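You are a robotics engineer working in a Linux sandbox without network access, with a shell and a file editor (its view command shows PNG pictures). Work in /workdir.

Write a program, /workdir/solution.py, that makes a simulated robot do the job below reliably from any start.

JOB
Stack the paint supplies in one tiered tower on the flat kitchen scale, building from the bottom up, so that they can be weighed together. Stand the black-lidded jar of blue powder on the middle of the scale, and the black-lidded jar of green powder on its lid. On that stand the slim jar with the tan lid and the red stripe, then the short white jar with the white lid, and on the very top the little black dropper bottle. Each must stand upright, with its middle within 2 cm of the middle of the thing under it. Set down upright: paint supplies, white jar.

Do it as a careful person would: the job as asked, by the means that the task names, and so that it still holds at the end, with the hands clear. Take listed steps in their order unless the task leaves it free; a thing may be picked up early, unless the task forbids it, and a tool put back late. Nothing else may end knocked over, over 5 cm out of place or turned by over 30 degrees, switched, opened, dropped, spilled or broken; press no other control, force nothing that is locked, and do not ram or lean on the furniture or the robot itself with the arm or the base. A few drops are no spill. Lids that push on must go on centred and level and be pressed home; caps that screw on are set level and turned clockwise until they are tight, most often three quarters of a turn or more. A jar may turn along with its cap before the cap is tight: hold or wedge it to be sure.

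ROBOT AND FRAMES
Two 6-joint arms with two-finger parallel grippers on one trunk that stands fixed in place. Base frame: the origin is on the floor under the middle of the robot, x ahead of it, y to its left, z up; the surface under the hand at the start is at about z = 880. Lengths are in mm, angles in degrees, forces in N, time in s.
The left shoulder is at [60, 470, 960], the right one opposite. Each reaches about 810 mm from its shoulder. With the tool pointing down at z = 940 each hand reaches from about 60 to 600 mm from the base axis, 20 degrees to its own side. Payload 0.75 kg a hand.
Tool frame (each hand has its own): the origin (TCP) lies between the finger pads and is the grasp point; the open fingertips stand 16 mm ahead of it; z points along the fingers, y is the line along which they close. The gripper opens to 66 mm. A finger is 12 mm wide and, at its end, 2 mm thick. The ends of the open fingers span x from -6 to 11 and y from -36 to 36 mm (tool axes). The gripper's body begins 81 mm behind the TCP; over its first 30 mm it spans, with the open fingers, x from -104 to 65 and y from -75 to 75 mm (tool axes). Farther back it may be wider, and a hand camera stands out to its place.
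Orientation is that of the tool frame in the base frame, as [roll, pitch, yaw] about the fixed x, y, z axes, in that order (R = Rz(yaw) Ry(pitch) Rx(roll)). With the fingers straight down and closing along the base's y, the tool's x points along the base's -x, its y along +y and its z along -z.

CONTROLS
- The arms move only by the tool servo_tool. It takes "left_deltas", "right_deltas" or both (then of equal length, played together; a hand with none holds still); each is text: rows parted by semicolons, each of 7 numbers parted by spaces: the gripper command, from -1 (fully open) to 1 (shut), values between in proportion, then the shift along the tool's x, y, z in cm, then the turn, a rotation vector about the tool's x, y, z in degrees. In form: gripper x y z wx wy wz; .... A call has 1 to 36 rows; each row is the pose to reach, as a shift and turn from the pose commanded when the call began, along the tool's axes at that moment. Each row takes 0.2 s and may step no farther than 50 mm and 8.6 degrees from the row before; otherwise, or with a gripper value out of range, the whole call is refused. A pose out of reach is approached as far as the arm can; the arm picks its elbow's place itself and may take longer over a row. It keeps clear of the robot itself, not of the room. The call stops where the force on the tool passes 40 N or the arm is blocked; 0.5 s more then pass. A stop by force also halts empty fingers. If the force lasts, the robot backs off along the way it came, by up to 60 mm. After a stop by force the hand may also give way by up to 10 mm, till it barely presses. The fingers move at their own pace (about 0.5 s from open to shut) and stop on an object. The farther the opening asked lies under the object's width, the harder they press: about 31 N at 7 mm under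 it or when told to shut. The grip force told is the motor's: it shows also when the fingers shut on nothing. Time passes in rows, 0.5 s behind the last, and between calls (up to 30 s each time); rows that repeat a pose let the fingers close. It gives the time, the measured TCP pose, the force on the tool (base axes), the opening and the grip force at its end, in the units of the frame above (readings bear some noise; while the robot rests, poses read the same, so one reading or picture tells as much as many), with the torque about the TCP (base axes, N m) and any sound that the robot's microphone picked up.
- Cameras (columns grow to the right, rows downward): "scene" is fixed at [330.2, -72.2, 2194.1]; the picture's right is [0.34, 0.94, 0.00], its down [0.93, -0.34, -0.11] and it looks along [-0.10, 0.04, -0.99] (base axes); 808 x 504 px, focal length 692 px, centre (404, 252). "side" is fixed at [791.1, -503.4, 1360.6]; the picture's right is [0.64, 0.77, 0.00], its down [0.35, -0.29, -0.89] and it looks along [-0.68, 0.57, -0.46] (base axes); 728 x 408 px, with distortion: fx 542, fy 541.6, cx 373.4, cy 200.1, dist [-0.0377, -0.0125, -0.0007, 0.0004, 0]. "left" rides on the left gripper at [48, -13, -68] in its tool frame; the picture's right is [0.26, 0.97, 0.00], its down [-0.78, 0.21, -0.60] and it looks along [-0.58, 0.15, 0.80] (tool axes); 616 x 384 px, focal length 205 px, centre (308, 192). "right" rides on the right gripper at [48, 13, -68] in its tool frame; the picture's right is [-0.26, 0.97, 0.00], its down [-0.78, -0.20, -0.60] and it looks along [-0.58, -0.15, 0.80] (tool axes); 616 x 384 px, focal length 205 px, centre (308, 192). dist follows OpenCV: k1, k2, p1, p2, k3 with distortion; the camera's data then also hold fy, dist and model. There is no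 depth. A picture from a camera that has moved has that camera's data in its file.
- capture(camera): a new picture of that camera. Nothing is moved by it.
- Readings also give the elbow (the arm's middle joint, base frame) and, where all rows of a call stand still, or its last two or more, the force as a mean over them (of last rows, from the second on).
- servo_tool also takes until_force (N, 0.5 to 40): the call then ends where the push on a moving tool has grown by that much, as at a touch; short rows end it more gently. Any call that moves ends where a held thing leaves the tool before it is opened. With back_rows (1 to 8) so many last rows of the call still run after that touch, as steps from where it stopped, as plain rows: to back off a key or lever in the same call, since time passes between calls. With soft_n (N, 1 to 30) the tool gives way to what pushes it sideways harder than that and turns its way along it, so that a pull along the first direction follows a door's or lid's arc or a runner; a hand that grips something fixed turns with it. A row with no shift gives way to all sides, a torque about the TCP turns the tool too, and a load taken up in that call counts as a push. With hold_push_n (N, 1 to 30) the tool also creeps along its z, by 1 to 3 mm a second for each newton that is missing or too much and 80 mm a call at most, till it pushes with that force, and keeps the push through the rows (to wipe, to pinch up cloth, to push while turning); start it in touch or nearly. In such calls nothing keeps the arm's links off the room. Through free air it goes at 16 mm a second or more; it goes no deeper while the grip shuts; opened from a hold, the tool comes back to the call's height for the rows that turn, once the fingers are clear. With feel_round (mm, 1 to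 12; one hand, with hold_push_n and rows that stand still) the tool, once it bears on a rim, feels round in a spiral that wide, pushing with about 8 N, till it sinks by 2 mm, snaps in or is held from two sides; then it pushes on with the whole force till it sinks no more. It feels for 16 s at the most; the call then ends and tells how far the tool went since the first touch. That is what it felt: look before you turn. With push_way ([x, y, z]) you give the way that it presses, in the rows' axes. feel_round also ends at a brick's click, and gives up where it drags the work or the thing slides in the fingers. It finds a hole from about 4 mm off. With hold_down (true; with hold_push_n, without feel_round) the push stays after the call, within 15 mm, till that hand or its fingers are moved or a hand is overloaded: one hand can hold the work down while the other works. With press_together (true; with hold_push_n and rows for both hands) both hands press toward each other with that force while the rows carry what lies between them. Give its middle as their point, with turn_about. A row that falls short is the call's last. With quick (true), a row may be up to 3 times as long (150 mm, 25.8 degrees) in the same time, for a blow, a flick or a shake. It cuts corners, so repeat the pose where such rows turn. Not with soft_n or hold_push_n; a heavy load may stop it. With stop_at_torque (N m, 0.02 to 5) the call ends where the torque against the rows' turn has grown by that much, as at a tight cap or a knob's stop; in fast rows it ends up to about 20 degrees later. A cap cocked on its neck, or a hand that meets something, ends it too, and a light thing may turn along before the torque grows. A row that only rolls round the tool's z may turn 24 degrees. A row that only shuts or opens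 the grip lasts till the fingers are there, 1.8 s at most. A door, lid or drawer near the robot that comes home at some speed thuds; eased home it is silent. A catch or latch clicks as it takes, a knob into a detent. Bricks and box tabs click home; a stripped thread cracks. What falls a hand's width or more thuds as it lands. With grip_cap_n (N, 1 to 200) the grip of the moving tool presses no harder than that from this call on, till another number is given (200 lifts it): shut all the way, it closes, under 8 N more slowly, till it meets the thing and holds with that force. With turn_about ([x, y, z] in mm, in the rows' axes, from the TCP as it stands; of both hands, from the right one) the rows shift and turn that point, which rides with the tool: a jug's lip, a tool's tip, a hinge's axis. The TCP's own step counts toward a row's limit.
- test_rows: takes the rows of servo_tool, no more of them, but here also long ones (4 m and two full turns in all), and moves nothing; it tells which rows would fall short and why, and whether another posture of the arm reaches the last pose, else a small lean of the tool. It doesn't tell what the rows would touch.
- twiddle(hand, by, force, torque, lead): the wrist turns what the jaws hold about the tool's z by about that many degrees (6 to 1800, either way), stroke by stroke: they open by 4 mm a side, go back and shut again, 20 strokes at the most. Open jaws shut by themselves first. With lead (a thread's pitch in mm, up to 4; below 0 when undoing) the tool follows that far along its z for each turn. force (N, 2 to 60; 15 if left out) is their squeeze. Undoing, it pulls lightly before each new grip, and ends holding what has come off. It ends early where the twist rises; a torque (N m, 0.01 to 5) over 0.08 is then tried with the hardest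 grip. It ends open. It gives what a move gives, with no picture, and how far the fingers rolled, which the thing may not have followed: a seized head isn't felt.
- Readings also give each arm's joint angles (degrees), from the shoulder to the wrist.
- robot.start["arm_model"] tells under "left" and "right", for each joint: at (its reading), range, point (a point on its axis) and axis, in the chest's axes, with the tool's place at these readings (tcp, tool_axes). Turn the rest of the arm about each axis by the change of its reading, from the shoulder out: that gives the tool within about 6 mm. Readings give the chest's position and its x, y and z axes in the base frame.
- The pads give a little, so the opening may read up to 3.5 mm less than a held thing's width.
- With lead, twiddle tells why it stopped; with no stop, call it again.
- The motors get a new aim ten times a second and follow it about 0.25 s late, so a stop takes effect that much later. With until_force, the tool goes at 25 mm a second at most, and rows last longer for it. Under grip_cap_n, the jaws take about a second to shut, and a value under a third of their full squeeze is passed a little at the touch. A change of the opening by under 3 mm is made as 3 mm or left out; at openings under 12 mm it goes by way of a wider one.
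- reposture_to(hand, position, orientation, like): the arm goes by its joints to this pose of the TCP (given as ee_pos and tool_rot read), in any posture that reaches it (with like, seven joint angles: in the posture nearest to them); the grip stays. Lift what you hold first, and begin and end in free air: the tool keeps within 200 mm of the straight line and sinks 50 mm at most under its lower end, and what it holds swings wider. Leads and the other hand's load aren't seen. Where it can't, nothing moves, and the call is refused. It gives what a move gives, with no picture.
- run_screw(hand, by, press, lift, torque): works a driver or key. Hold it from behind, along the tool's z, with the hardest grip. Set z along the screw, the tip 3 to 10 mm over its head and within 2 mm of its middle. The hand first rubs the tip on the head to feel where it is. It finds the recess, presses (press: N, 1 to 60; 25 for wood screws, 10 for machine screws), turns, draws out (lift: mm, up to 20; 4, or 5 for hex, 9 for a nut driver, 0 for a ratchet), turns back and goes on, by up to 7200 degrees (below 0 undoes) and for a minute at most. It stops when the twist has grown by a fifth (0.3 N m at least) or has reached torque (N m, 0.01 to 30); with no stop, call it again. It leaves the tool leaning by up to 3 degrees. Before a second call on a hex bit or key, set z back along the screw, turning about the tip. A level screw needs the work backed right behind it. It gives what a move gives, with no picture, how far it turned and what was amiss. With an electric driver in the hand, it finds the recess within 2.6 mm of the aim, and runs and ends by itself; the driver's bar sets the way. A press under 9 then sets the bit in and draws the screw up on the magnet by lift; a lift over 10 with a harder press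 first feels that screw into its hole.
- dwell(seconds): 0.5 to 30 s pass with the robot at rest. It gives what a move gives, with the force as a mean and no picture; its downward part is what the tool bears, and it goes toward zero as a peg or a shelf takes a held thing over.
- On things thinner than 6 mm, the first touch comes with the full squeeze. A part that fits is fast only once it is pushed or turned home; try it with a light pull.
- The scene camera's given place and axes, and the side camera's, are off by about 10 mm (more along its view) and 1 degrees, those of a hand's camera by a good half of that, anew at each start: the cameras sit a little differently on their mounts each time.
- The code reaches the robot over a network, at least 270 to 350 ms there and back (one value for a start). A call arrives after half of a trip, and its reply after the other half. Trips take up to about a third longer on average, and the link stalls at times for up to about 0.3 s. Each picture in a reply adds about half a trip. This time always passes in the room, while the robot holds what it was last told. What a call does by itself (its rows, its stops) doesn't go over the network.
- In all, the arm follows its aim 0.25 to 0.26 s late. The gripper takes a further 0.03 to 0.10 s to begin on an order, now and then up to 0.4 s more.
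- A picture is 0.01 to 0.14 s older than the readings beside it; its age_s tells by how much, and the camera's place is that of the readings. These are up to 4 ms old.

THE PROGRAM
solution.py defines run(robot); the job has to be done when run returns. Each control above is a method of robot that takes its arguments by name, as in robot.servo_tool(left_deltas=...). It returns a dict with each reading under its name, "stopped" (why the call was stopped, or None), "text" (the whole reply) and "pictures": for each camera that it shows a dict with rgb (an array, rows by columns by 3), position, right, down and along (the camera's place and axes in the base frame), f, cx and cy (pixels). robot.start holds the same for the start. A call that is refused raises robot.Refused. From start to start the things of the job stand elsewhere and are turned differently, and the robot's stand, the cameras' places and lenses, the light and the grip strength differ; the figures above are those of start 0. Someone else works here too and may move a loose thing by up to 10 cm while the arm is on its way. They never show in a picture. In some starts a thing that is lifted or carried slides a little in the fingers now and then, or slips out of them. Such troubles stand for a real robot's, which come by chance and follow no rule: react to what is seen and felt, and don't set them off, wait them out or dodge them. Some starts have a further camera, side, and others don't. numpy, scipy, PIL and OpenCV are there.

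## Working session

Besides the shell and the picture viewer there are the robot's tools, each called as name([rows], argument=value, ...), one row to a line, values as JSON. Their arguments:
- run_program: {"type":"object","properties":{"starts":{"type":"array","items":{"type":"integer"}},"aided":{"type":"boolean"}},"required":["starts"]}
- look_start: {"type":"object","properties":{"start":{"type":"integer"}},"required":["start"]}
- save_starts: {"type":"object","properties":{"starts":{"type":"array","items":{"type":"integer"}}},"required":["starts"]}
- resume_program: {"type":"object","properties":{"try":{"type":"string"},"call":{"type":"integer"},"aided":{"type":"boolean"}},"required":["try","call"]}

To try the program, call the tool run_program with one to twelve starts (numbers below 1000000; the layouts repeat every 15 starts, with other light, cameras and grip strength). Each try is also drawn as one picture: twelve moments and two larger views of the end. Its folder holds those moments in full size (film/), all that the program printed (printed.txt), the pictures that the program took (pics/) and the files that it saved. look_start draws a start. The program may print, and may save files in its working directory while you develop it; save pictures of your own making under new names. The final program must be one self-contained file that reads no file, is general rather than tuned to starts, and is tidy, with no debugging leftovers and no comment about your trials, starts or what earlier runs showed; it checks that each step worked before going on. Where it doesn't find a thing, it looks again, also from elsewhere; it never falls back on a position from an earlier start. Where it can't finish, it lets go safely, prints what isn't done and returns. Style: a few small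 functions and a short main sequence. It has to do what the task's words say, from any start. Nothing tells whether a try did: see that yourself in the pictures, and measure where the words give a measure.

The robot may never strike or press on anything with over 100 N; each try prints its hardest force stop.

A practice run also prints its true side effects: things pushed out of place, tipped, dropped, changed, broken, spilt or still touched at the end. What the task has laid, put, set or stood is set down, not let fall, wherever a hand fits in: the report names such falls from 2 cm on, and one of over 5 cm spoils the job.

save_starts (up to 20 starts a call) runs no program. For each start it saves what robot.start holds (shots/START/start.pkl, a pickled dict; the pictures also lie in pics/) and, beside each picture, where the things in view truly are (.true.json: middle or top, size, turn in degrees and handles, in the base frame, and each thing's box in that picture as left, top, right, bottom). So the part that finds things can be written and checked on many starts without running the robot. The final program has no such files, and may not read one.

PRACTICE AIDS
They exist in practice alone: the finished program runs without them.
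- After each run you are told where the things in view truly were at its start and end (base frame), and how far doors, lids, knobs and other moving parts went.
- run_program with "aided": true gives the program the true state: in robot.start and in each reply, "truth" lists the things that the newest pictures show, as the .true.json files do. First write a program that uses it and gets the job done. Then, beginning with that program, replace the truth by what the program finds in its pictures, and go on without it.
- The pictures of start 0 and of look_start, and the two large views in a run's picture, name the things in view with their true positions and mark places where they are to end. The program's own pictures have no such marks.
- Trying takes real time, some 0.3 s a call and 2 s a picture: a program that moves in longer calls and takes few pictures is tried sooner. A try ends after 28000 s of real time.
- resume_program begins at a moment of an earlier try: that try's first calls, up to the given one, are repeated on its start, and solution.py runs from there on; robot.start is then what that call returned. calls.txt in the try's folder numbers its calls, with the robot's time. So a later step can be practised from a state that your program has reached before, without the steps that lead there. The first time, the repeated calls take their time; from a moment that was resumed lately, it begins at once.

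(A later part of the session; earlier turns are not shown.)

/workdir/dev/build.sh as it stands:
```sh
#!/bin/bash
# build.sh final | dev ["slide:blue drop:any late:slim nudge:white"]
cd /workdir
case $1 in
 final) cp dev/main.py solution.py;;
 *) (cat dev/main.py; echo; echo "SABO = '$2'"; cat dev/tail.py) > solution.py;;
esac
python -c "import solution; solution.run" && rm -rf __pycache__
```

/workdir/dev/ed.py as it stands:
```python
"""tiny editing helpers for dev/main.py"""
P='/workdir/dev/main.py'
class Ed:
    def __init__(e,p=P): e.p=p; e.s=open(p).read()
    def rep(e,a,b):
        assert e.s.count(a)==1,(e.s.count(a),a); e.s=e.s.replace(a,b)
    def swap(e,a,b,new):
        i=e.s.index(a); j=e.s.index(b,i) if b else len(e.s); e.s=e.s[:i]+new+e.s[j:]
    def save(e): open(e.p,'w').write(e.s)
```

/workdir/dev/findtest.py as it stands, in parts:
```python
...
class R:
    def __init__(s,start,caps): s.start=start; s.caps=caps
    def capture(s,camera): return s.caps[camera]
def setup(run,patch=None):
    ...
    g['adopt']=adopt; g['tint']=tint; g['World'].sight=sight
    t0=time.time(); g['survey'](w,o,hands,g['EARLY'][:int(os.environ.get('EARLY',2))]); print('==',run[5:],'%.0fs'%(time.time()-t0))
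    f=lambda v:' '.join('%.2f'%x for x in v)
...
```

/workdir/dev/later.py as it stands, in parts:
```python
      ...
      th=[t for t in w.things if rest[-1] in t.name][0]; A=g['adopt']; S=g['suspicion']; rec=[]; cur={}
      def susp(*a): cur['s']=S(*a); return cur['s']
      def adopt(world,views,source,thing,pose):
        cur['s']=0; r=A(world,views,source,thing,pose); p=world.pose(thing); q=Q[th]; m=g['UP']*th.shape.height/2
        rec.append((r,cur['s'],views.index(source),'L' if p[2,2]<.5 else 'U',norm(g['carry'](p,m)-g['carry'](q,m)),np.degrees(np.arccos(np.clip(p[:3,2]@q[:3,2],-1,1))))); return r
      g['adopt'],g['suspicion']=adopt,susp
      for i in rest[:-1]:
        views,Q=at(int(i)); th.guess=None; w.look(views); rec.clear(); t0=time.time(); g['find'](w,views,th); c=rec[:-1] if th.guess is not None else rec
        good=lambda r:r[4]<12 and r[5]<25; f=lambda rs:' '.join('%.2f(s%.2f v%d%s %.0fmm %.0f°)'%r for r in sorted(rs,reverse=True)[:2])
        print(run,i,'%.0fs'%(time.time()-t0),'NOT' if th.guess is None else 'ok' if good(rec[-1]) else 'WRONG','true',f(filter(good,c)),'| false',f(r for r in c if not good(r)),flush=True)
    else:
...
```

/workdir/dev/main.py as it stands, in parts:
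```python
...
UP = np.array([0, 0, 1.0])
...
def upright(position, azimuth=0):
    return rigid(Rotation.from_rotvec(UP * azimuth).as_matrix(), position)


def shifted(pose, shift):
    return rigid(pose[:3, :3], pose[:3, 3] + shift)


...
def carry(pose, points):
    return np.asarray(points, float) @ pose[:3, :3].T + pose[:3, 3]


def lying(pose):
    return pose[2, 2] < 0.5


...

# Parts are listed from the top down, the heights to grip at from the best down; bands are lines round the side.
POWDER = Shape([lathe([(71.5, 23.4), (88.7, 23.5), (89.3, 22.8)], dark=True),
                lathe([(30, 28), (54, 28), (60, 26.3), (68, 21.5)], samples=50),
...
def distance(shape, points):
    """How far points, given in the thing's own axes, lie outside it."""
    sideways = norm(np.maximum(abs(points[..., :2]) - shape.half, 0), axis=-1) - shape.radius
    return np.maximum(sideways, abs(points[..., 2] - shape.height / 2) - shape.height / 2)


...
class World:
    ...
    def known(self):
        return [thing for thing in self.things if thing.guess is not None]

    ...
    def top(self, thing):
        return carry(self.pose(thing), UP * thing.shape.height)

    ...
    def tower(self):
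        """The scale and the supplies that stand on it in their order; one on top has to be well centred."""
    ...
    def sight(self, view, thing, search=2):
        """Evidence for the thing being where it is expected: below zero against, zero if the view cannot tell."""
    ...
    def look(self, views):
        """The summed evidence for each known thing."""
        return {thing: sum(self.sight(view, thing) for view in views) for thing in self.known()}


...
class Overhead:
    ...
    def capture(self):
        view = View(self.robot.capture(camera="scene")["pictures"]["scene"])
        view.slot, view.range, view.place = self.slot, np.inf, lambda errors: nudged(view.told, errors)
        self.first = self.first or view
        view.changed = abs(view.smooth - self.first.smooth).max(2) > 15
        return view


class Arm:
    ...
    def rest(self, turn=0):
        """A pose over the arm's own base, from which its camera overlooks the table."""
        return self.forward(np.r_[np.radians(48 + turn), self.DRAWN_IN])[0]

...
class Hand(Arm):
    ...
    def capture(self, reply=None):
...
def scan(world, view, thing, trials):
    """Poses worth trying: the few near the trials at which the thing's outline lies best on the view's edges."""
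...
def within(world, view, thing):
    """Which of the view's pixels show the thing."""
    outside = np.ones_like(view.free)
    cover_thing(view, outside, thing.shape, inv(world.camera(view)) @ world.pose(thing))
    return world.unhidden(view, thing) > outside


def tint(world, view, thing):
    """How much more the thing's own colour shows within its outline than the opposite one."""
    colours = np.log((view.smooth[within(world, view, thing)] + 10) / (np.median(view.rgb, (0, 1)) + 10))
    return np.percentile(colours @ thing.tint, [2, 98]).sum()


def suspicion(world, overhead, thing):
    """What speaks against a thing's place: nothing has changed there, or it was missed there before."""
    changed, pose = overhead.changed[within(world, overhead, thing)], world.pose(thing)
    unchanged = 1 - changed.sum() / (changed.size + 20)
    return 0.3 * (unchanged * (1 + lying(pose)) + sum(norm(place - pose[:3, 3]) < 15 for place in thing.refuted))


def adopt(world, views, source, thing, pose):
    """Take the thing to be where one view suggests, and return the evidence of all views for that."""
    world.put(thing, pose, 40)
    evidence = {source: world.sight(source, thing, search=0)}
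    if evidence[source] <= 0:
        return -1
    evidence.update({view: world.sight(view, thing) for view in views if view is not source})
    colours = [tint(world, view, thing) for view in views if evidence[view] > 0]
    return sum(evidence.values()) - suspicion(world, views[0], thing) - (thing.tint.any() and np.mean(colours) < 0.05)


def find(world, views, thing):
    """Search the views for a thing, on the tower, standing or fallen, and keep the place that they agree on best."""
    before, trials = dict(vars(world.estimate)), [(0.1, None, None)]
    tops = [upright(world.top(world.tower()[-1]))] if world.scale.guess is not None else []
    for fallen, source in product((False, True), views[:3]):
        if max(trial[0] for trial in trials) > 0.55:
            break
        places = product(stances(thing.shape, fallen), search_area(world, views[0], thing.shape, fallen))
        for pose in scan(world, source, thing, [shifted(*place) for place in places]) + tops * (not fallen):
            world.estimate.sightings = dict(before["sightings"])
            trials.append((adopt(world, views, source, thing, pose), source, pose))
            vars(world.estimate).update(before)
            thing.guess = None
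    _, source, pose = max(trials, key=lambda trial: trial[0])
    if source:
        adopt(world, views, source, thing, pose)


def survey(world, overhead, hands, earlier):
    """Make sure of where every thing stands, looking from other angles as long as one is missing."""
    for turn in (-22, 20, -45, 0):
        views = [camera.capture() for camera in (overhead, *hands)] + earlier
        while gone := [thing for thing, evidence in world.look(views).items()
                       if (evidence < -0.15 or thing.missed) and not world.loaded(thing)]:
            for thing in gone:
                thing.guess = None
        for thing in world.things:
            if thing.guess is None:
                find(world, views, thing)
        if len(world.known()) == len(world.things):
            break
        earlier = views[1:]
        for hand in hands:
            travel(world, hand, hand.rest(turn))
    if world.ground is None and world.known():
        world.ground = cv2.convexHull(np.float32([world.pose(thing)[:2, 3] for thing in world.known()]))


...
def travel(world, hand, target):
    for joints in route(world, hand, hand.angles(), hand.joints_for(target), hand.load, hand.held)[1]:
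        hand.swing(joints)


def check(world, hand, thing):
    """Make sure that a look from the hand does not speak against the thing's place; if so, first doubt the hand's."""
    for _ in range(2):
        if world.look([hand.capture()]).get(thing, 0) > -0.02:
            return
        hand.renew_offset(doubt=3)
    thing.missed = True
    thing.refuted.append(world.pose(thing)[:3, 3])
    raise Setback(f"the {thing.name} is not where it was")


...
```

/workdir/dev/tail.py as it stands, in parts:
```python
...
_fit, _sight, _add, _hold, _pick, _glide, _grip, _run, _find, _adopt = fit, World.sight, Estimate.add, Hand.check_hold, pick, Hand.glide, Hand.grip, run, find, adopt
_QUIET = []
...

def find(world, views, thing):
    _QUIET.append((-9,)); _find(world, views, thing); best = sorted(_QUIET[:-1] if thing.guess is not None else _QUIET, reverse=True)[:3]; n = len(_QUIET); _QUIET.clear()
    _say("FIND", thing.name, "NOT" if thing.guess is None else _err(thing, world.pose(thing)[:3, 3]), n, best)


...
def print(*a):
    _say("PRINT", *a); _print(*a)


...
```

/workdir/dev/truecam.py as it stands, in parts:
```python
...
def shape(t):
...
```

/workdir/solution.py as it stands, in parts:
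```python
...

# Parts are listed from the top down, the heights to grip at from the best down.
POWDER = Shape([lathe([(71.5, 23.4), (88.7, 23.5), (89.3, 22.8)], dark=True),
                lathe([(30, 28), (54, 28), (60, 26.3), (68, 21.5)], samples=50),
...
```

```bash
cd /workdir; export OMP_NUM_THREADS=1 OPENBLAS_NUM_THREADS=1; python - <<'E'
import sys; sys.path.insert(0,'dev')
from ed import Ed
e=Ed()
e.rep("unchanged = 1 - changed.sum() / (changed.size + 20)","unchanged = max(1 - 2.5 * changed.sum() / (changed.size + 20), 0)")
e.save()
e=Ed('dev/later.py')
e.rep("def susp(*a): cur['s']=S(*a); return cur['s']","def susp(*a): cur['s']=S(*a); return cur['s']\n      SI=g['World'].sight\n      def sight(*a,**k): r=SI(*a,**k); cur.setdefault('e',[]).append(r); return r\n      g['World'].sight=sight")
e.rep("cur['s']=0; r=A","cur['s']=0; cur['e']=[]; r=A")
e.rep("-1,1))))); return r","-1,1))),p[:3,3].round().astype(int),np.array(cur['e']))); return r")
e.rep("%.0f°)'%r","%.0f° %s %s)'%r")
e.rep("sorted(rs,reverse=True)[:2]","sorted(rs,key=lambda r:-r[0])[:N]")
e.rep("f=lambda rs:","f=lambda rs,N=1:")
e.rep("f(r for r in c if not good(r))","f((r for r in c if not good(r)),2)")
e.save()
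E
(python dev/later.py 017_start10,171,176,white  > /tmp/o1 2>&1 &  python dev/later.py 017_start8,178,white 018_start30,148,white > /tmp/o2 2>&1; wait); cat /tmp/o1 /tmp/o2
```

```text
017_start10 171 11s ok true 0.16(s0.00 v0L 2mm 5° [368 316 899] [0.1  0.06 0.  ]) | false 0.08(s0.00 v0U 260mm 90° [315  53 898] [0.08 0.   0.  ]) 0.06(s0.00 v0U 386mm 90° [ 292   56 1163] [ 0.29 -0.23  0.  ])
017_start10 176 14s WRONG true 0.20(s0.00 v1L 2mm 6° [368 316 900] [0.06 0.14 0.  ]) | false 0.29(s0.00 v0U 386mm 90° [ 292   56 1163] [0.29 0.   0.  ]) 0.11(s0.00 v0U 260mm 90° [316  53 898] [0.11 0.   0.  ])
017_start8 178 13s ok true 0.29(s0.00 v0L 2mm 2° [441 199 899] [0.07 0.21 0.  ]) | false -0.01(s0.00 v0U 5mm 90° [433 218 880] [ 0.1  -0.11  0.  ]) -0.13(s0.00 v0U 181mm 90° [399  36 898] [ 0.09 -0.22  0.  ])
018_start30 148 11s NOT true 0.08(s0.07 v2U 2mm 0° [ 347  -27 1163] [0.04 0.06 0.05]) | false 0.03(s0.00 v1U 27mm 0° [ 360  -49 1163] [0.03 0.   0.  ]) -0.03(s0.00 v0U 267mm 0° [372 -38 898] [ 0.19  0.   -0.22])
```

```bash
cd /workdir; export OMP_NUM_THREADS=1 OPENBLAS_NUM_THREADS=1; python - <<'E'
import sys; sys.path.insert(0,'dev')
from ed import Ed
e=Ed()
e.swap('def suspicion(','def adopt(','''def suspicion(world, overhead, thing):
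    """What speaks against a thing's place: nothing has changed there, it was missed there, or another one is there."""
    changed, pose = overhead.changed[within(world, overhead, thing)], world.pose(thing)
    unchanged = max(1 - 2.5 * changed.sum() / (changed.size + 20), 0)
    misses = sum(norm(place - pose[:3, 3]) < 15 for place in thing.refuted)
    middle = carry(pose, UP * thing.shape.height / 2)
    clashes = sum(distance(other.shape, carry(inv(world.pose(other)), middle)) < 4 for other in world.known()) - 1
    return 0.3 * (unchanged * (1 + lying(pose)) + misses) + clashes


''')
e.rep('''        for pose in scan(world, source, thing, [shifted(*place) for place in places]) + tops * (not fallen):
''','''        poses = scan(world, source, thing, [shifted(*place) for place in places])
        if world.scale.guess is not None and not fallen and source is not views[0]:
            poses.append(upright(world.top(world.tower()[-1])))
        for pose in poses:
''')
e.rep('''    tops = [upright(world.top(world.tower()[-1]))] if world.scale.guess is not None else []
''','')
e.rep('''    world.look([hand.capture()])
    travel(world, hand, hand.rest())
''','''    check(world, hand, thing)
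    travel(world, hand, hand.rest())
''')
e.rep("bands are lines round the side.","\n# Bands are lines round the side: their height, their radius, and 1 if it is brighter above them or else -1.")
e.rep("from the best down; \n","from the best down.\n")
e.save()
E
(python dev/later.py 017_start10,171,176,181,221,white 017_start13,32,blue > /tmp/o1 2>&1 &  python dev/later.py 017_start8,178,white 018_start30,148,white 018_start30,182,dropper 018_start30,38,blue 018_start30,74,green 018_start30,111,slim > /tmp/o2 2>&1; wait); cat /tmp/o1 /tmp/o2 | cut -c1-150
```

```text
017_start10 171 11s ok true 0.16(s0.00 v0L 2mm 5° [368 316 899] [0.1  0.06 0.  ]) | false 0.04(s0.00 v0U 15mm 90° [388 291 880] [ 0.06 -0.02  0.  ]) -
017_start10 176 12s ok true 0.20(s0.00 v1L 2mm 6° [368 316 900] [0.06 0.14 0.  ]) | false 0.05(s0.00 v0U 16mm 90° [389 291 880] [ 0.05 -0.    0.  ]) -
017_start10 181 11s ok true 0.19(s0.00 v1L 3mm 13° [368 314 899] [0.11 0.08 0.  ]) | false 0.02(s0.00 v0U 16mm 90° [390 291 880] [ 0.06 -0.04  0.  ]) 
017_start10 221 11s ok true 0.16(s0.00 v0L 3mm 6° [370 317 899] [0.1  0.06 0.  ]) | false 0.02(s0.00 v0U 15mm 90° [391 293 880] [ 0.05 -0.03  0.  ]) -
017_start13 32 5s ok true 0.50(s0.00 v0L 3mm 1° [375 237 908] [0.27 0.23 0.  ]) | false 0.31(s0.00 v1L 4mm 180° [466 230 907] [0.2  0.11 0.  ]) 0.19(s
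017_start8 178 11s ok true 0.29(s0.00 v0L 2mm 2° [441 199 899] [0.07 0.21 0.  ]) | false -0.01(s0.00 v0U 5mm 90° [433 218 880] [ 0.1  -0.11  0.  ]) -0
018_start30 148 10s NOT true 0.08(s0.07 v2U 2mm 0° [ 347  -27 1163] [0.04 0.06 0.05]) | false 0.03(s0.00 v1U 27mm 0° [ 360  -49 1163] [0.03 0.   0.  ]
018_start30 182 2s ok true 1.46(s0.00 v1U 3mm 0° [ 344  -24 1200] [0.44 0.57 0.45]) | false -0.22(s0.30 v0U 718mm 0° [633 547 880] [ 0.2  -0.12  0.  ]
018_start30 38 2s ok true 1.00(s0.00 v0U 3mm 0° [348 -23 898] [0.36 0.4  0.24]) | false -1.00(s0.00 v0U 585mm 0° [164 533 880] [-0.07]) -1.00(s0.00 v0
018_start30 74 2s ok true 0.66(s0.00 v1U 3mm 0° [347 -23 987] [0.18 0.37 0.1 ]) | false -1.00(s0.00 v0U 91mm 0° [356  -9 898] [0]) -1.00(s0.00 v0U 93m
018_start30 111 2s ok true 0.73(s0.00 v1U 3mm 0° [ 346  -25 1076] [0.2  0.38 0.15]) | false -1.00(s0.00 v0U 441mm 0° [527 323 880] [-0.09]) -1.00(s0.0
```

```bash
cd /workdir; export OMP_NUM_THREADS=1 OPENBLAS_NUM_THREADS=1; sed -i "s/    def capture(s,camera): return s.caps\[camera\]/    def capture(s,camera): return s.caps[camera]\n    def servo_tool(s,**k): raise StopIteration/; s/t0=time.time(); g\['survey'\](w,o,hands,g\['EARLY'\]\[:int(os.environ.get('EARLY',2))\]);/t0=time.time(); g['travel']=lambda *a:print('TURN',end=' '); g['survey'](w,o,hands,g['EARLY'][:int(os.environ.get('EARLY',2))]);/" dev/findtest.py
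python dev/findtest.py runs/015_start2[24567] runs/018_* runs/016_* > /tmp/o1 2>&1 & python dev/findtest.py runs/006_start* runs/017_* > /tmp/o2 2>&1; wait; cat /tmp/o1 /tmp/o2 > /tmp/o3; grep == /tmp/o3 | tr '\n' ' '; echo; python - <<'E'
import re
for l in open('/tmp/o3'):
    m=re.match(r'\s+(\S+)\s+err (\S+)\s+n\s*(\d+) true\s+(\S+).*\| false\s*(\S*)',l)
    if '==' in l: run=l.split()[-2]
    elif not m: print(l[:150])
    elif m[2]=='LOST' or float(m[2])>12 or float(m[4])<.35 or (m[5] and m[5][0]!='[' and float(m[5])>.05): print(run,l[:170].rstrip())
E
```

```text
== 006_start0 15s == 006_start1 18s == 006_start10 15s == 006_start11 13s == 006_start2 12s == 006_start3 11s == 006_start4 13s == 006_start5 13s == 006_start6 13s == 006_start7 13s == 006_start8 12s == 006_start9 12s == 017_start10 15s == 017_start11 12s == 017_start12 15s == 017_start13 12s == 017_start8 12s 
Traceback (most recent call last):

  File "/workdir/dev/findtest.py", line 31, in <module>

    g,w,o,hands,T=setup(run); A=g['adopt']; Tn=g['tint']; S=g['World'].sight; rec=[]; cur={}

                  ~~~~~^^^^^

  File "/workdir/dev/findtest.py", line 23, in setup

    T=caps['scene'].get('truth') or json.load(open('/workdir/shots/%s/pics/000_scene.true.json'%re.search(r'start(\d+)',run).group(1)))

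                                              ~~~~^^^^^^^^^^^^^^^^^^^^^^^^^^^^^^^^^^^^^^^^^^^^^^^^^^^^^^^^^^^^^^^^^^^^^^^^^^^^^^^^^^^^

FileNotFoundError: [Errno 2] No such file or directory: '/workdir/shots/22/pics/000_scene.true.json'

006_start0   blue  err 5    n 6 true  0.97 v0 [0.32 0.44 0.00 0.52 0.00] t[0.16 0.41 0.35] | false  0.09 v0 [0.44 0.00 0.44 0.00 0.50] t[-0.06 -0.13 -0.04]
006_start10   blue  err 10   n 6 true  0.92 v0 [0.30 0.42 0.00 0.50 0.00] t[-0.01 0.28 0.26] | false  0.47 v0 [0.40 0.00 0.51 0.42 0.43] t[-0.17 -0.09 -0.18 -0.16] [ 393. -157.]
006_start11   blue  err 7    n 6 true  0.83 v0 [0.25 0.38 0.00 0.50 0.00] t[0.11 0.42 0.40] | false  0.20 v0 [0.33 0.00 0.34 0.45 0.38] t[-0.20 -0.17 -0.17 -0.17] [ 421. -147.]
006_start11   dropp err 7    n18 true  0.22 v0 [0.52 0.00 0.00 0.00 0.00] t[0.00]      | false  0.06 v0 [0.36 0.00 0.00 0.00 0.00] t[0.00]
006_start3   green err 5    n16 true  0.26 v0 [0.23 0.00 0.34 0.00 0.00] t[0.10 0.20] | false
006_start4   blue  err 3    n 6 true  0.95 v0 [0.47 0.36 0.00 0.42 0.00] t[0.13 0.36 0.18] | false  0.54 v0 [0.48 0.00 0.44 0.45 0.48] t[-0.26 -0.33 -0.14 -0.13] [ 351. -188.]
006_start4   kitch err 3    n 6 true  0.98 v0 [0.15 0.24 0.16 0.38 0.35] t[0.00 0.00 0.00 0.00 0.00] | false  0.17 v0 [0.05 -0.03 0.10 0.17 0.18] t[0.00 0.00 0.00 0.00] [303. -49.]
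006_start5   kitch err 4    n 6 true  1.24 v0 [0.21 0.22 0.28 0.42 0.41] t[0.00 0.00 0.00 0.00 0.00] | false  0.41 v0 [0.04 0.11 0.07 0.23 0.27] t[0.00 0.00 0.00 0.00 0.00] [310. -1
006_start5   dropp err 6    n 6 true  0.74 v0 [0.53 0.51 0.00 0.00 0.00] t[0.00 0.00] | false  0.14 v0 [0.32 0.00 0.00 -0.11 0.24] t[0.00 0.00] [ 349. -198.]
006_start6   kitch err 4    n 6 true  1.50 v0 [0.29 0.31 0.35 0.38 0.47] t[0.00 0.00 0.00 0.00 0.00] | false  0.18 v0 [0.07 0.05 0.10 0.13 0.13] t[0.00 0.00 0.00 0.00 0.00] [310. 11
006_start7   blue  err 7    n 6 true  0.91 v0 [0.48 0.51 0.00 0.22 0.00] t[0.28 0.35 0.44] | false  0.16 v0 [0.47 0.00 0.00 0.50 0.49] t[-0.18 -0.28 -0.19] [ 464. -258.]
006_start8   kitch err 3    n 6 true  0.94 v0 [0.15 0.27 0.22 0.23 0.37] t[0.00 0.00 0.00 0.00 0.00] | false  0.34 v0 [0.07 0.09 0.08 0.23 0.18] t[0.00 0.00 0.00 0.00 0.00] [311.  -
006_start9   kitch err 2    n 6 true  1.30 v0 [0.30 0.26 0.23 0.35 0.45] t[0.00 0.00 0.00 0.00 0.00] | false  0.16 v0 [0.06 0.00 0.05 0.18 0.17] t[0.00 0.00 0.00 0.00] [306. -79.]
006_start9   dropp err 2    n 6 true  1.33 v0 [0.57 0.43 0.00 0.32 0.31] t[0.00 0.00 0.00 0.00] | false  0.12 v0 [0.28 0.00 0.00 0.00 0.13] t[0.00 0.00] [ 332. -266.]
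017_start10   blue  err 9    n 6 true  0.92 v0 [0.30 0.43 0.00 0.49 0.00] t[-0.01 0.31 0.26] | false  0.42 v0 [0.40 0.00 0.47 0.41 0.44] t[-0.17 -0.10 -0.18 -0.16] [ 394. -157.]
017_start11   blue  err 8    n 6 true  0.76 v0 [0.25 0.29 0.00 0.52 0.00] t[0.11 0.44 0.40] | false  0.27 v0 [0.35 0.00 0.37 0.46 0.39] t[-0.20 -0.15 -0.17 -0.17] [ 420. -146.]
017_start11   dropp err 8    n18 true  0.24 v0 [0.54 0.00 0.00 0.00 0.00] t[0.00]      | false  0.10 v0 [0.40 0.00 0.00 0.00 0.00] t[0.00]
017_start12   dropp err 2    n18 true  0.27 v0 [0.57 0.00 0.00 0.00 0.00] t[0.00]      | false -0.10 v2 [0.26 -0.05 0.00 0.00 0.00] t[0.00]
017_start13   blue  err 1    n 6 true  1.13 v0 [0.44 0.51 0.00 0.49 0.00] t[0.03 0.39 0.27] | false  0.46 v0 [0.46 0.00 0.38 0.41 0.51] t[-0.27 -0.21 -0.23 -0.17] [ 387. -188.]
017_start13   kitch err 2    n 6 true  1.31 v0 [0.17 0.28 0.37 0.34 0.45] t[0.00 0.00 0.00 0.00 0.00] | false  0.24 v0 [0.10 0.17 0.12 0.10 0.05] t[0.00 0.00 0.00 0.00 0.00] [310. 12
017_start8   kitch err 1    n 6 true  0.95 v0 [0.15 0.26 0.26 0.21 0.37] t[0.00 0.00 0.00 0.00 0.00] | false  0.19 v0 [0.07 0.09 0.00 0.22 0.11] t[0.00 0.00 0.00 0.00] [317.   2.]
```

```bash
cd /workdir; export OMP_NUM_THREADS=1 OPENBLAS_NUM_THREADS=1; python - <<'E'
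import sys; sys.path.insert(0,'dev')
from ed import Ed
e=Ed()
e.rep('''    colours = [tint(world, view, thing) for view in views if evidence[view] > 0]
    return sum(evidence.values()) - suspicion(world, views[0], thing) - (thing.tint.any() and np.mean(colours) < 0.05)
''','''    if thing.tint.any() and np.mean([tint(world, view, thing) for view in views if evidence[view] > 0]) < 0.05:
        return -1
    return sum(evidence.values()) - suspicion(world, views[0], thing)
''')
e.rep("def find(world, views, thing):","def find(world, views, thing, needed):")
e.rep("[(0.1, None, None)]","[(needed, None, None)]")
e.rep("    for turn in (-22, 20, -45, 0):","    for needed, turn in ((0.3, -22), (0.25, 20), (0.2, -45), (0.1, 0)):")
e.rep("                find(world, views, thing)","                find(world, views, thing, needed)")
e.save()
e=Ed('dev/tail.py')
e.rep("def find(world, views, thing):\n    _QUIET.append((-9,)); _find(world, views, thing)","def find(world, views, thing, needed):\n    _QUIET.append((-9,)); _find(world, views, thing, needed)")
e.save()
e=Ed('dev/later.py'); e.rep("g['find'](w,views,th)","g['find'](w,views,th,.1)"); e.save()
E
dev/build.sh dev; cat dev/sum.py
```

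```text
"""short summary of runs: finds, setbacks, negative sightings"""
import sys,re
for run in sys.argv[1:]:
    t=open(run+'/trace.txt').read().split('\n')
    f=[re.search(r'\[\(([-\d.]+)',l).group(1) for l in t if 'FIND' in l][:6]
    print('==',run[5:],'found',*f,'| offs',[l for l in t if 'PLAN' in l][-1].split('offs')[1],'| neg',' '.join('%s%s:%s%s'%(m[1],m[2][0],m[3][:3],m[4][1:]) for l in t for m in [re.match(r'\[(\d+)\] +sight (\w+) (\w+).* NEG s=([\d.]+)',l)] if m)[:200])
    n=0
    for l in t:
        n+='FIND' in l
        if 'PRINT' in l and 'complete' not in l or 'RELAY' in l or 'LYING' in l or 'Error' in l or 'REFUSED' in l or 'FIND' in l and n>6 or 'SABO' in l: print('  ',l[:170])
```

run_program(starts=[27,31,34,35,36,37], aided=true)

```text
start 27: the program ran to its end; ended at 353 s after 191 calls; force stops 0; side effects: none; picture: runs/019_start27/film.png
truly, at the start (base frame, mm): powder paint jar middle [387.0, 363.0, 923.0], turned -49.0 degrees; kitchen scale middle [417.0, 37.0, 889.0], turned -103.0 degrees; powder paint jar middle [494.0, -135.0, 923.0], turned 70.0 degrees; lid middle [387.0, 363.0, 962.0], turned -49.0 degrees; pigment jar middle [382.0, -164.0, 921.0], turned -92.0 degrees; lid middle [494.0, -135.0, 962.0], turned 70.0 degrees; glitter jar middle [510.0, 220.0, 897.0], turned -90.0 degrees; lid middle [382.0, -164.0, 962.0], turned -92.0 degrees; scent dropper middle [450.0, 330.0, 902.0], turned -90.0 degrees; lid middle [510.0, 220.0, 913.0], turned -90.0 degrees; kitchen scale tare button middle [321.0, 2.0, 899.0], slid to -0.0 (shut 0.0, open 2.0); dropper cap middle [450.0, 330.0, 928.0], turned -90.0 degrees; locking forceps middle [594.0, 92.0, 886.0], turned -76.0 degrees; gas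 valve knob middle [661.0, -182.0, 1076.0], turned to 90.0 degrees (shut 0.0, open 180.0); forceps ring handle middle [606.0, 114.0, 885.0], turned to 0.0 degrees (shut 0.0, open 24.0); igniter button middle [662.0, -219.0, 1096.0], slid to -0.0 (shut 0.0, open 5.0)
truly, at the end (base frame, mm): powder paint jar middle [420.0, 34.0, 941.0], turned -82.0 degrees; kitchen scale middle [417.0, 37.0, 889.0], turned -103.0 degrees; powder paint jar middle [420.0, 35.0, 1030.0], turned 86.0 degrees; lid middle [420.0, 34.0, 980.0], turned -82.0 degrees; pigment jar middle [420.0, 31.0, 1118.0], turned -81.0 degrees; lid middle [420.0, 35.0, 1069.0], turned 86.0 degrees; glitter jar middle [420.0, 30.0, 1180.0], turned -111.0 degrees; lid middle [420.0, 31.0, 1159.0], turned -81.0 degrees; scent dropper middle [417.0, 33.0, 1223.0], turned -120.0 degrees; lid middle [420.0, 30.0, 1196.0], turned -111.0 degrees; dropper cap middle [417.0, 33.0, 1249.0], turned -120.0 degrees; kitchen scale tare button middle [321.0, 2.0, 899.0], slid to -0.0 (shut 0.0, open 2.0)
truly, parts that move: kitchen scale tare button slides from 0 (shut) to 2 (open) mm: -0 at the start, -0 to -0 on the way, -0 at the end; gas valve knob turns from 0 (shut) to 180 (open) degrees: 90 at the start, 90 to 90 on the way, 90 at the end; forceps ring handle turns from 0 (shut) to 24 (open) degrees: 0 at the start, 0 to 0 on the way, 0 at the end; igniter button slides from 0 (shut) to 5 (open) mm: -0 at the start, -0 to -0 on the way, -0 at the end; powder box latch turns from 0 (shut) to 115 (open) degrees: 115 at the start, 115 to 115 on the way, 115 at the end
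The tower is complete.

start 31: the program ran to its end; ended at 298 s after 182 calls; force stops 0; side effects: none; picture: runs/019_start31/film.png
truly, at the start (base frame, mm): powder paint jar middle [256.0, 303.0, 923.0], turned -121.0 degrees; kitchen scale middle [406.0, 15.0, 889.0], turned -1.0 degrees; powder paint jar middle [322.0, -145.0, 923.0], turned 9.0 degrees; lid middle [256.0, 303.0, 962.0], turned -121.0 degrees; pigment jar middle [249.0, -165.0, 921.0], turned -153.0 degrees; lid middle [322.0, -145.0, 962.0], turned 9.0 degrees; glitter jar middle [460.0, 220.0, 897.0], turned -90.0 degrees; lid middle [249.0, -165.0, 962.0], turned -153.0 degrees; scent dropper middle [400.0, 330.0, 902.0], turned -90.0 degrees; lid middle [460.0, 220.0, 913.0], turned -90.0 degrees; dropper cap middle [400.0, 330.0, 928.0], turned -90.0 degrees; kitchen scale tare button middle [459.0, -72.0, 899.0], slid to -0.0 (shut 0.0, open 2.0); gas valve knob middle [611.0, -182.0, 1076.0], turned to 90.0 degrees (shut 0.0, open 180.0); igniter button middle [612.0, -219.0, 1096.0], slid to -0.0 (shut 0.0, open 5.0); gas torch middle [619.0, -212.0, 1109.0], turned -75.0 degrees; locking forceps middle [544.0, 92.0, 886.0], turned -76.0 degrees
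truly, at the end (base frame, mm): powder paint jar middle [409.0, 10.0, 941.0], turned -131.0 degrees; kitchen scale middle [406.0, 15.0, 889.0], turned -1.0 degrees; powder paint jar middle [408.0, 11.0, 1030.0], turned 23.0 degrees; lid middle [409.0, 10.0, 980.0], turned -131.0 degrees; pigment jar middle [406.0, 11.0, 1118.0], turned -158.0 degrees; lid middle [408.0, 11.0, 1069.0], turned 23.0 degrees; glitter jar middle [407.0, 10.0, 1180.0], turned -114.0 degrees; lid middle [406.0, 11.0, 1159.0], turned -158.0 degrees; scent dropper middle [405.0, 12.0, 1223.0], turned -121.0 degrees; lid middle [407.0, 10.0, 1196.0], turned -114.0 degrees; teaspoon middle [485.0, -470.0, 887.0], turned -82.0 degrees; bead string middle [535.0, 385.0, 896.0], turned -89.0 degrees; dropper cap middle [405.0, 12.0, 1249.0], turned -121.0 degrees; bead string middle [536.0, 394.0, 896.0], turned -89.0 degrees; bead string middle [535.0, 381.0, 888.0], turned -89.0 degrees; bead string middle [537.0, 399.0, 888.0], turned -89.0 degrees
truly, parts that move: kitchen scale tare button slides from 0 (shut) to 2 (open) mm: -0 at the start, -0 to -0 on the way, -0 at the end; gas valve knob turns from 0 (shut) to 180 (open) degrees: 90 at the start, 90 to 90 on the way, 90 at the end; igniter button slides from 0 (shut) to 5 (open) mm: -0 at the start, -0 to -0 on the way, -0 at the end; forceps ring handle turns from 0 (shut) to 24 (open) degrees: 0 at the start, 0 to 0 on the way, 0 at the end; powder box latch turns from 0 (shut) to 115 (open) degrees: 115 at the start, 115 to 115 on the way, 115 at the end
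The tower is complete.

start 34: the program ran to its end; ended at 289 s after 177 calls; force stops 0; side effects: none; picture: runs/019_start34/film.png
truly, at the start (base frame, mm): powder paint jar middle [241.0, 123.0, 923.0], turned 7.0 degrees; kitchen scale middle [380.0, -50.0, 889.0], turned -90.0 degrees; powder paint jar middle [354.0, -187.0, 923.0], turned 126.0 degrees; lid middle [241.0, 123.0, 962.0], turned 7.0 degrees; pigment jar middle [263.0, -377.0, 921.0], turned -143.0 degrees; lid middle [354.0, -187.0, 962.0], turned 126.0 degrees; glitter jar middle [460.0, 120.0, 897.0], turned -90.0 degrees; lid middle [263.0, -377.0, 962.0], turned -143.0 degrees; scent dropper middle [400.0, 230.0, 902.0], turned -90.0 degrees; lid middle [460.0, 120.0, 913.0], turned -90.0 degrees; kitchen scale tare button middle [294.0, -105.0, 899.0], slid to -0.0 (shut 0.0, open 2.0); dropper cap middle [400.0, 230.0, 928.0], turned -90.0 degrees; locking forceps middle [544.0, -8.0, 886.0], turned -76.0 degrees; forceps ring handle middle [556.0, 14.0, 885.0], turned to 0.0 degrees (shut 0.0, open 24.0); gas valve knob middle [611.0, -282.0, 1076.0], turned to 90.0 degrees (shut 0.0, open 180.0); igniter button middle [612.0, -319.0, 1096.0], slid to -0.0 (shut 0.0, open 5.0)
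truly, at the end (base frame, mm): powder paint jar middle [382.0, -54.0, 941.0], turned 11.0 degrees; kitchen scale middle [380.0, -50.0, 889.0], turned -90.0 degrees; powder paint jar middle [385.0, -53.0, 1030.0], turned 134.0 degrees; lid middle [382.0, -54.0, 980.0], turned 11.0 degrees; pigment jar middle [383.0, -54.0, 1118.0], turned -115.0 degrees; lid middle [385.0, -53.0, 1069.0], turned 134.0 degrees; glitter jar middle [385.0, -53.0, 1180.0], turned -107.0 degrees; lid middle [383.0, -54.0, 1159.0], turned -115.0 degrees; scent dropper middle [384.0, -52.0, 1223.0], turned -112.0 degrees; lid middle [385.0, -53.0, 1196.0], turned -107.0 degrees; kitchen scale tare button middle [294.0, -105.0, 899.0], slid to -0.0 (shut 0.0, open 2.0); dropper cap middle [384.0, -52.0, 1249.0], turned -112.0 degrees; skirt collar pack middle [535.0, 346.0, 897.0], turned -89.0 degrees; skirt collar pack middle [534.0, 396.0, 897.0], turned -89.0 degrees; bead string middle [536.0, 294.0, 896.0], turned -89.0 degrees; bead string middle [535.0, 285.0, 896.0], turned -89.0 degrees
truly, parts that move: kitchen scale tare button slides from 0 (shut) to 2 (open) mm: -0 at the start, -0 to -0 on the way, -0 at the end; forceps ring handle turns from 0 (shut) to 24 (open) degrees: 0 at the start, 0 to 0 on the way, 0 at the end; gas valve knob turns from 0 (shut) to 180 (open) degrees: 90 at the start, 90 to 90 on the way, 90 at the end; igniter button slides from 0 (shut) to 5 (open) mm: -0 at the start, -0 to -0 on the way, -0 at the end; powder box latch turns from 0 (shut) to 115 (open) degrees: 115 at the start, 115 to 115 on the way, 115 at the end
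The tower is complete.

start 35: the program ran to its end; ended at 288 s after 182 calls; force stops 0; side effects: none; picture: runs/019_start35/film.png
truly, at the start (base frame, mm): powder paint jar middle [336.0, 262.0, 923.0], turned 176.0 degrees; kitchen scale middle [364.0, -8.0, 889.0], turned 89.0 degrees; powder paint jar middle [424.0, -168.0, 923.0], turned -165.0 degrees; lid middle [336.0, 262.0, 962.0], turned 176.0 degrees; pigment jar middle [335.0, -220.0, 921.0], turned -170.0 degrees; lid middle [424.0, -168.0, 962.0], turned -165.0 degrees; glitter jar middle [460.0, 170.0, 897.0], turned -90.0 degrees; lid middle [335.0, -220.0, 962.0], turned -170.0 degrees; scent dropper middle [400.0, 280.0, 902.0], turned -90.0 degrees; lid middle [460.0, 170.0, 913.0], turned -90.0 degrees; dropper cap middle [400.0, 280.0, 928.0], turned -90.0 degrees; kitchen scale tare button middle [451.0, 46.0, 899.0], slid to -0.0 (shut 0.0, open 2.0); gas valve knob middle [611.0, -232.0, 1076.0], turned to 90.0 degrees (shut 0.0, open 180.0); igniter button middle [612.0, -269.0, 1096.0], slid to -0.0 (shut 0.0, open 5.0); gas torch middle [619.0, -262.0, 1109.0], turned -75.0 degrees; locking forceps middle [544.0, 42.0, 886.0], turned -76.0 degrees
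truly, at the end (base frame, mm): powder paint jar middle [364.0, -7.0, 941.0], turned 156.0 degrees; kitchen scale middle [364.0, -8.0, 889.0], turned 89.0 degrees; powder paint jar middle [364.0, -7.0, 1030.0], turned -146.0 degrees; lid middle [364.0, -7.0, 980.0], turned 156.0 degrees; pigment jar middle [363.0, -8.0, 1118.0], turned -156.0 degrees; lid middle [364.0, -7.0, 1069.0], turned -146.0 degrees; glitter jar middle [363.0, -7.0, 1180.0], turned -111.0 degrees; lid middle [363.0, -8.0, 1159.0], turned -156.0 degrees; scent dropper middle [362.0, -4.0, 1223.0], turned -117.0 degrees; lid middle [363.0, -7.0, 1196.0], turned -111.0 degrees; dropper cap middle [362.0, -4.0, 1249.0], turned -117.0 degrees; bead string middle [535.0, 335.0, 896.0], turned -89.0 degrees; bead string middle [536.0, 344.0, 896.0], turned -89.0 degrees; skirt collar pack middle [535.0, 396.0, 897.0], turned -89.0 degrees; bead string middle [535.0, 331.0, 888.0], turned -89.0 degrees; bead string middle [537.0, 349.0, 888.0], turned -89.0 degrees
truly, parts that move: kitchen scale tare button slides from 0 (shut) to 2 (open) mm: -0 at the start, -0 to -0 on the way, -0 at the end; gas valve knob turns from 0 (shut) to 180 (open) degrees: 90 at the start, 90 to 90 on the way, 90 at the end; igniter button slides from 0 (shut) to 5 (open) mm: -0 at the start, -0 to -0 on the way, -0 at the end; forceps ring handle turns from 0 (shut) to 24 (open) degrees: 0 at the start, 0 to 0 on the way, 0 at the end
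The tower is complete.

start 36: the program ran to its end; ended at 287 s after 172 calls; force stops 0; side effects: none; picture: runs/019_start36/film.png
truly, at the start (base frame, mm): powder paint jar middle [276.0, 182.0, 923.0], turned 6.0 degrees; kitchen scale middle [323.0, -56.0, 889.0], turned -88.0 degrees; powder paint jar middle [477.0, -202.0, 923.0], turned -71.0 degrees; lid middle [276.0, 182.0, 962.0], turned 6.0 degrees; pigment jar middle [346.0, -218.0, 921.0], turned -48.0 degrees; lid middle [477.0, -202.0, 962.0], turned -71.0 degrees; glitter jar middle [460.0, 170.0, 897.0], turned -90.0 degrees; lid middle [346.0, -218.0, 962.0], turned -48.0 degrees; scent dropper middle [400.0, 280.0, 902.0], turned -90.0 degrees; lid middle [460.0, 170.0, 913.0], turned -90.0 degrees; kitchen scale tare button middle [239.0, -114.0, 899.0], slid to -0.0 (shut 0.0, open 2.0); dropper cap middle [400.0, 280.0, 928.0], turned -90.0 degrees; gas valve knob middle [611.0, -232.0, 1076.0], turned to 90.0 degrees (shut 0.0, open 180.0); igniter button middle [612.0, -269.0, 1096.0], slid to -0.0 (shut 0.0, open 5.0); gas torch middle [619.0, -262.0, 1109.0], turned -75.0 degrees; locking forceps middle [544.0, 42.0, 886.0], turned -76.0 degrees
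truly, at the end (base frame, mm): powder paint jar middle [324.0, -57.0, 941.0], turned -4.0 degrees; kitchen scale middle [323.0, -56.0, 889.0], turned -88.0 degrees; powder paint jar middle [325.0, -57.0, 1030.0], turned -55.0 degrees; lid middle [324.0, -57.0, 980.0], turned -4.0 degrees; pigment jar middle [327.0, -60.0, 1118.0], turned -33.0 degrees; lid middle [325.0, -57.0, 1069.0], turned -55.0 degrees; glitter jar middle [326.0, -60.0, 1180.0], turned -118.0 degrees; lid middle [327.0, -60.0, 1159.0], turned -33.0 degrees; scent dropper middle [324.0, -57.0, 1223.0], turned -124.0 degrees; lid middle [326.0, -60.0, 1196.0], turned -118.0 degrees; kitchen scale tare button middle [239.0, -114.0, 899.0], slid to -0.0 (shut 0.0, open 2.0); dropper cap middle [324.0, -57.0, 1249.0], turned -124.0 degrees; bead string middle [535.0, 335.0, 896.0], turned -89.0 degrees; bead string middle [536.0, 344.0, 896.0], turned -89.0 degrees; skirt collar pack middle [535.0, 396.0, 897.0], turned -89.0 degrees; bead string middle [535.0, 331.0, 888.0], turned -89.0 degrees
truly, parts that move: kitchen scale tare button slides from 0 (shut) to 2 (open) mm: -0 at the start, -0 to -0 on the way, -0 at the end; gas valve knob turns from 0 (shut) to 180 (open) degrees: 90 at the start, 90 to 90 on the way, 90 at the end; igniter button slides from 0 (shut) to 5 (open) mm: -0 at the start, -0 to -0 on the way, -0 at the end; forceps ring handle turns from 0 (shut) to 24 (open) degrees: 0 at the start, 0 to 0 on the way, 0 at the end; powder box latch turns from 0 (shut) to 115 (open) degrees: 115 at the start, 115 to 115 on the way, 115 at the end
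The tower is complete.

start 37: the program ran to its end; ended at 308 s after 195 calls; force stops 0; side effects: none; picture: runs/019_start37/film.png
truly, at the start (base frame, mm): powder paint jar middle [411.0, 259.0, 923.0], turned 90.0 degrees; kitchen scale middle [447.0, -19.0, 889.0], turned 23.0 degrees; powder paint jar middle [464.0, -274.0, 923.0], turned 117.0 degrees; lid middle [411.0, 259.0, 962.0], turned 90.0 degrees; pigment jar middle [364.0, -303.0, 921.0], turned 72.0 degrees; lid middle [464.0, -274.0, 962.0], turned 117.0 degrees; glitter jar middle [560.0, 170.0, 897.0], turned -90.0 degrees; lid middle [364.0, -303.0, 962.0], turned 72.0 degrees; scent dropper middle [500.0, 280.0, 902.0], turned -90.0 degrees; lid middle [560.0, 170.0, 913.0], turned -90.0 degrees; dropper cap middle [500.0, 280.0, 928.0], turned -90.0 degrees; kitchen scale tare button middle [531.0, -77.0, 899.0], slid to -0.0 (shut 0.0, open 2.0)
truly, at the end (base frame, mm): powder paint jar middle [448.0, -18.0, 941.0], turned 75.0 degrees; kitchen scale middle [447.0, -19.0, 889.0], turned 23.0 degrees; powder paint jar middle [449.0, -23.0, 1030.0], turned 141.0 degrees; lid middle [448.0, -18.0, 980.0], turned 75.0 degrees; pigment jar middle [449.0, -28.0, 1118.0], turned 93.0 degrees; lid middle [449.0, -23.0, 1069.0], turned 141.0 degrees; glitter jar middle [448.0, -29.0, 1180.0], turned -141.0 degrees; lid middle [449.0, -28.0, 1159.0], turned 93.0 degrees; scent dropper middle [444.0, -24.0, 1223.0], turned -117.0 degrees; lid middle [448.0, -29.0, 1196.0], turned -141.0 degrees; dropper cap middle [444.0, -24.0, 1249.0], turned -117.0 degrees
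truly, parts that move: kitchen scale tare button slides from 0 (shut) to 2 (open) mm: -0 at the start, -0 to -0 on the way, -0 at the end; forceps ring handle turns from 0 (shut) to 24 (open) degrees: 0 at the start, 0 to 0 on the way, 0 at the end; igniter button slides from 0 (shut) to 5 (open) mm: -0 at the start, -0 to -0 on the way, -0 at the end; gas valve knob turns from 0 (shut) to 180 (open) degrees: 90 at the start, 90 to 90 on the way, 90 at the end
The tower is complete.
```

```bash
cd /workdir; python dev/sum.py runs/019_* | cut -c1-260; dev/build.sh dev "nudge:any late:any"; cp dev/main.py dev/main_v5.py
```

```text
== 019_start27 found 0.9 0.95 1.37 1.15 0.42 -0.13 | offs  [4.1 0.3 4.6 1.3] | neg 26l:whi.33 155l:whi.27
   [10] FIND dropper bottle NOT 28 [(0.13, 0, 'L', [167, -578, 891]), (0.06, 0, 'L', [160, 619, 891]), (0.03, 0, '', [197, -541, 880])]
   [15] FIND dropper bottle NOT 23 [(-0.12, 0, '', [452, 337, 880]), (-0.13, 2, '', [659, -249, 880]), (-0.47, 0, 'L', [193, -559, 891])]
   [20] FIND dropper bottle NOT 23 [(0.08, 0, 'L', [173, -544, 891]), (-0.13, 0, '', [453, 337, 880]), (-0.26, 2, '', [568, -425, 880])]
   [53] FIND dropper bottle NOT 33 [(0.16, 0, '', [453, 334, 880]), (0.01, 1, '', [451, 329, 880]), (-0.05, 1, '', [422, 30, 987])]
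   [58] FIND dropper bottle err [ 3.1 -0.3 -0. ] tilt 0 34 [(0.47, 0, '', [454, 334, 880]), (0.37, 1, '', [451, 329, 880]), (0.07, 0, 'L', [171, -576, 891])]
== 019_start31 found 1.05 1.01 0.5 0.8 0.89 0.54 | offs  [5.2 0.4 3.  2.1] | neg 181r:whi.29
== 019_start34 found 1.6 1.35 1.14 0.84 0.69 0.72 | offs  [4.9 2.8 1.9 1.7] | neg 176r:whi.28
== 019_start35 found 0.83 0.88 1.35 1.18 0.79 0.22 | offs  [1.6 0.5 2.7 2.1] | neg 181l:whi.29
   [10] FIND dropper bottle err [2.5 1.4 0.1] tilt 0 29 [(0.51, 0, '', [400, 286, 880]), (0.48, 1, '', [402, 281, 880]), (0.02, 2, '', [596, -234, 880])]
== 019_start36 found 1.04 1.1 1.47 1.19 0.5 1.47 | offs  [0.9 2.5 4.3 0.8] | neg 13l:whi.35
== 019_start37 found 1.27 0.66 0.65 0.46 0.64 1.07 | offs  [1.8 4.3 5.1 1.9] | neg 9l:gre.26 158r:whi.29
```

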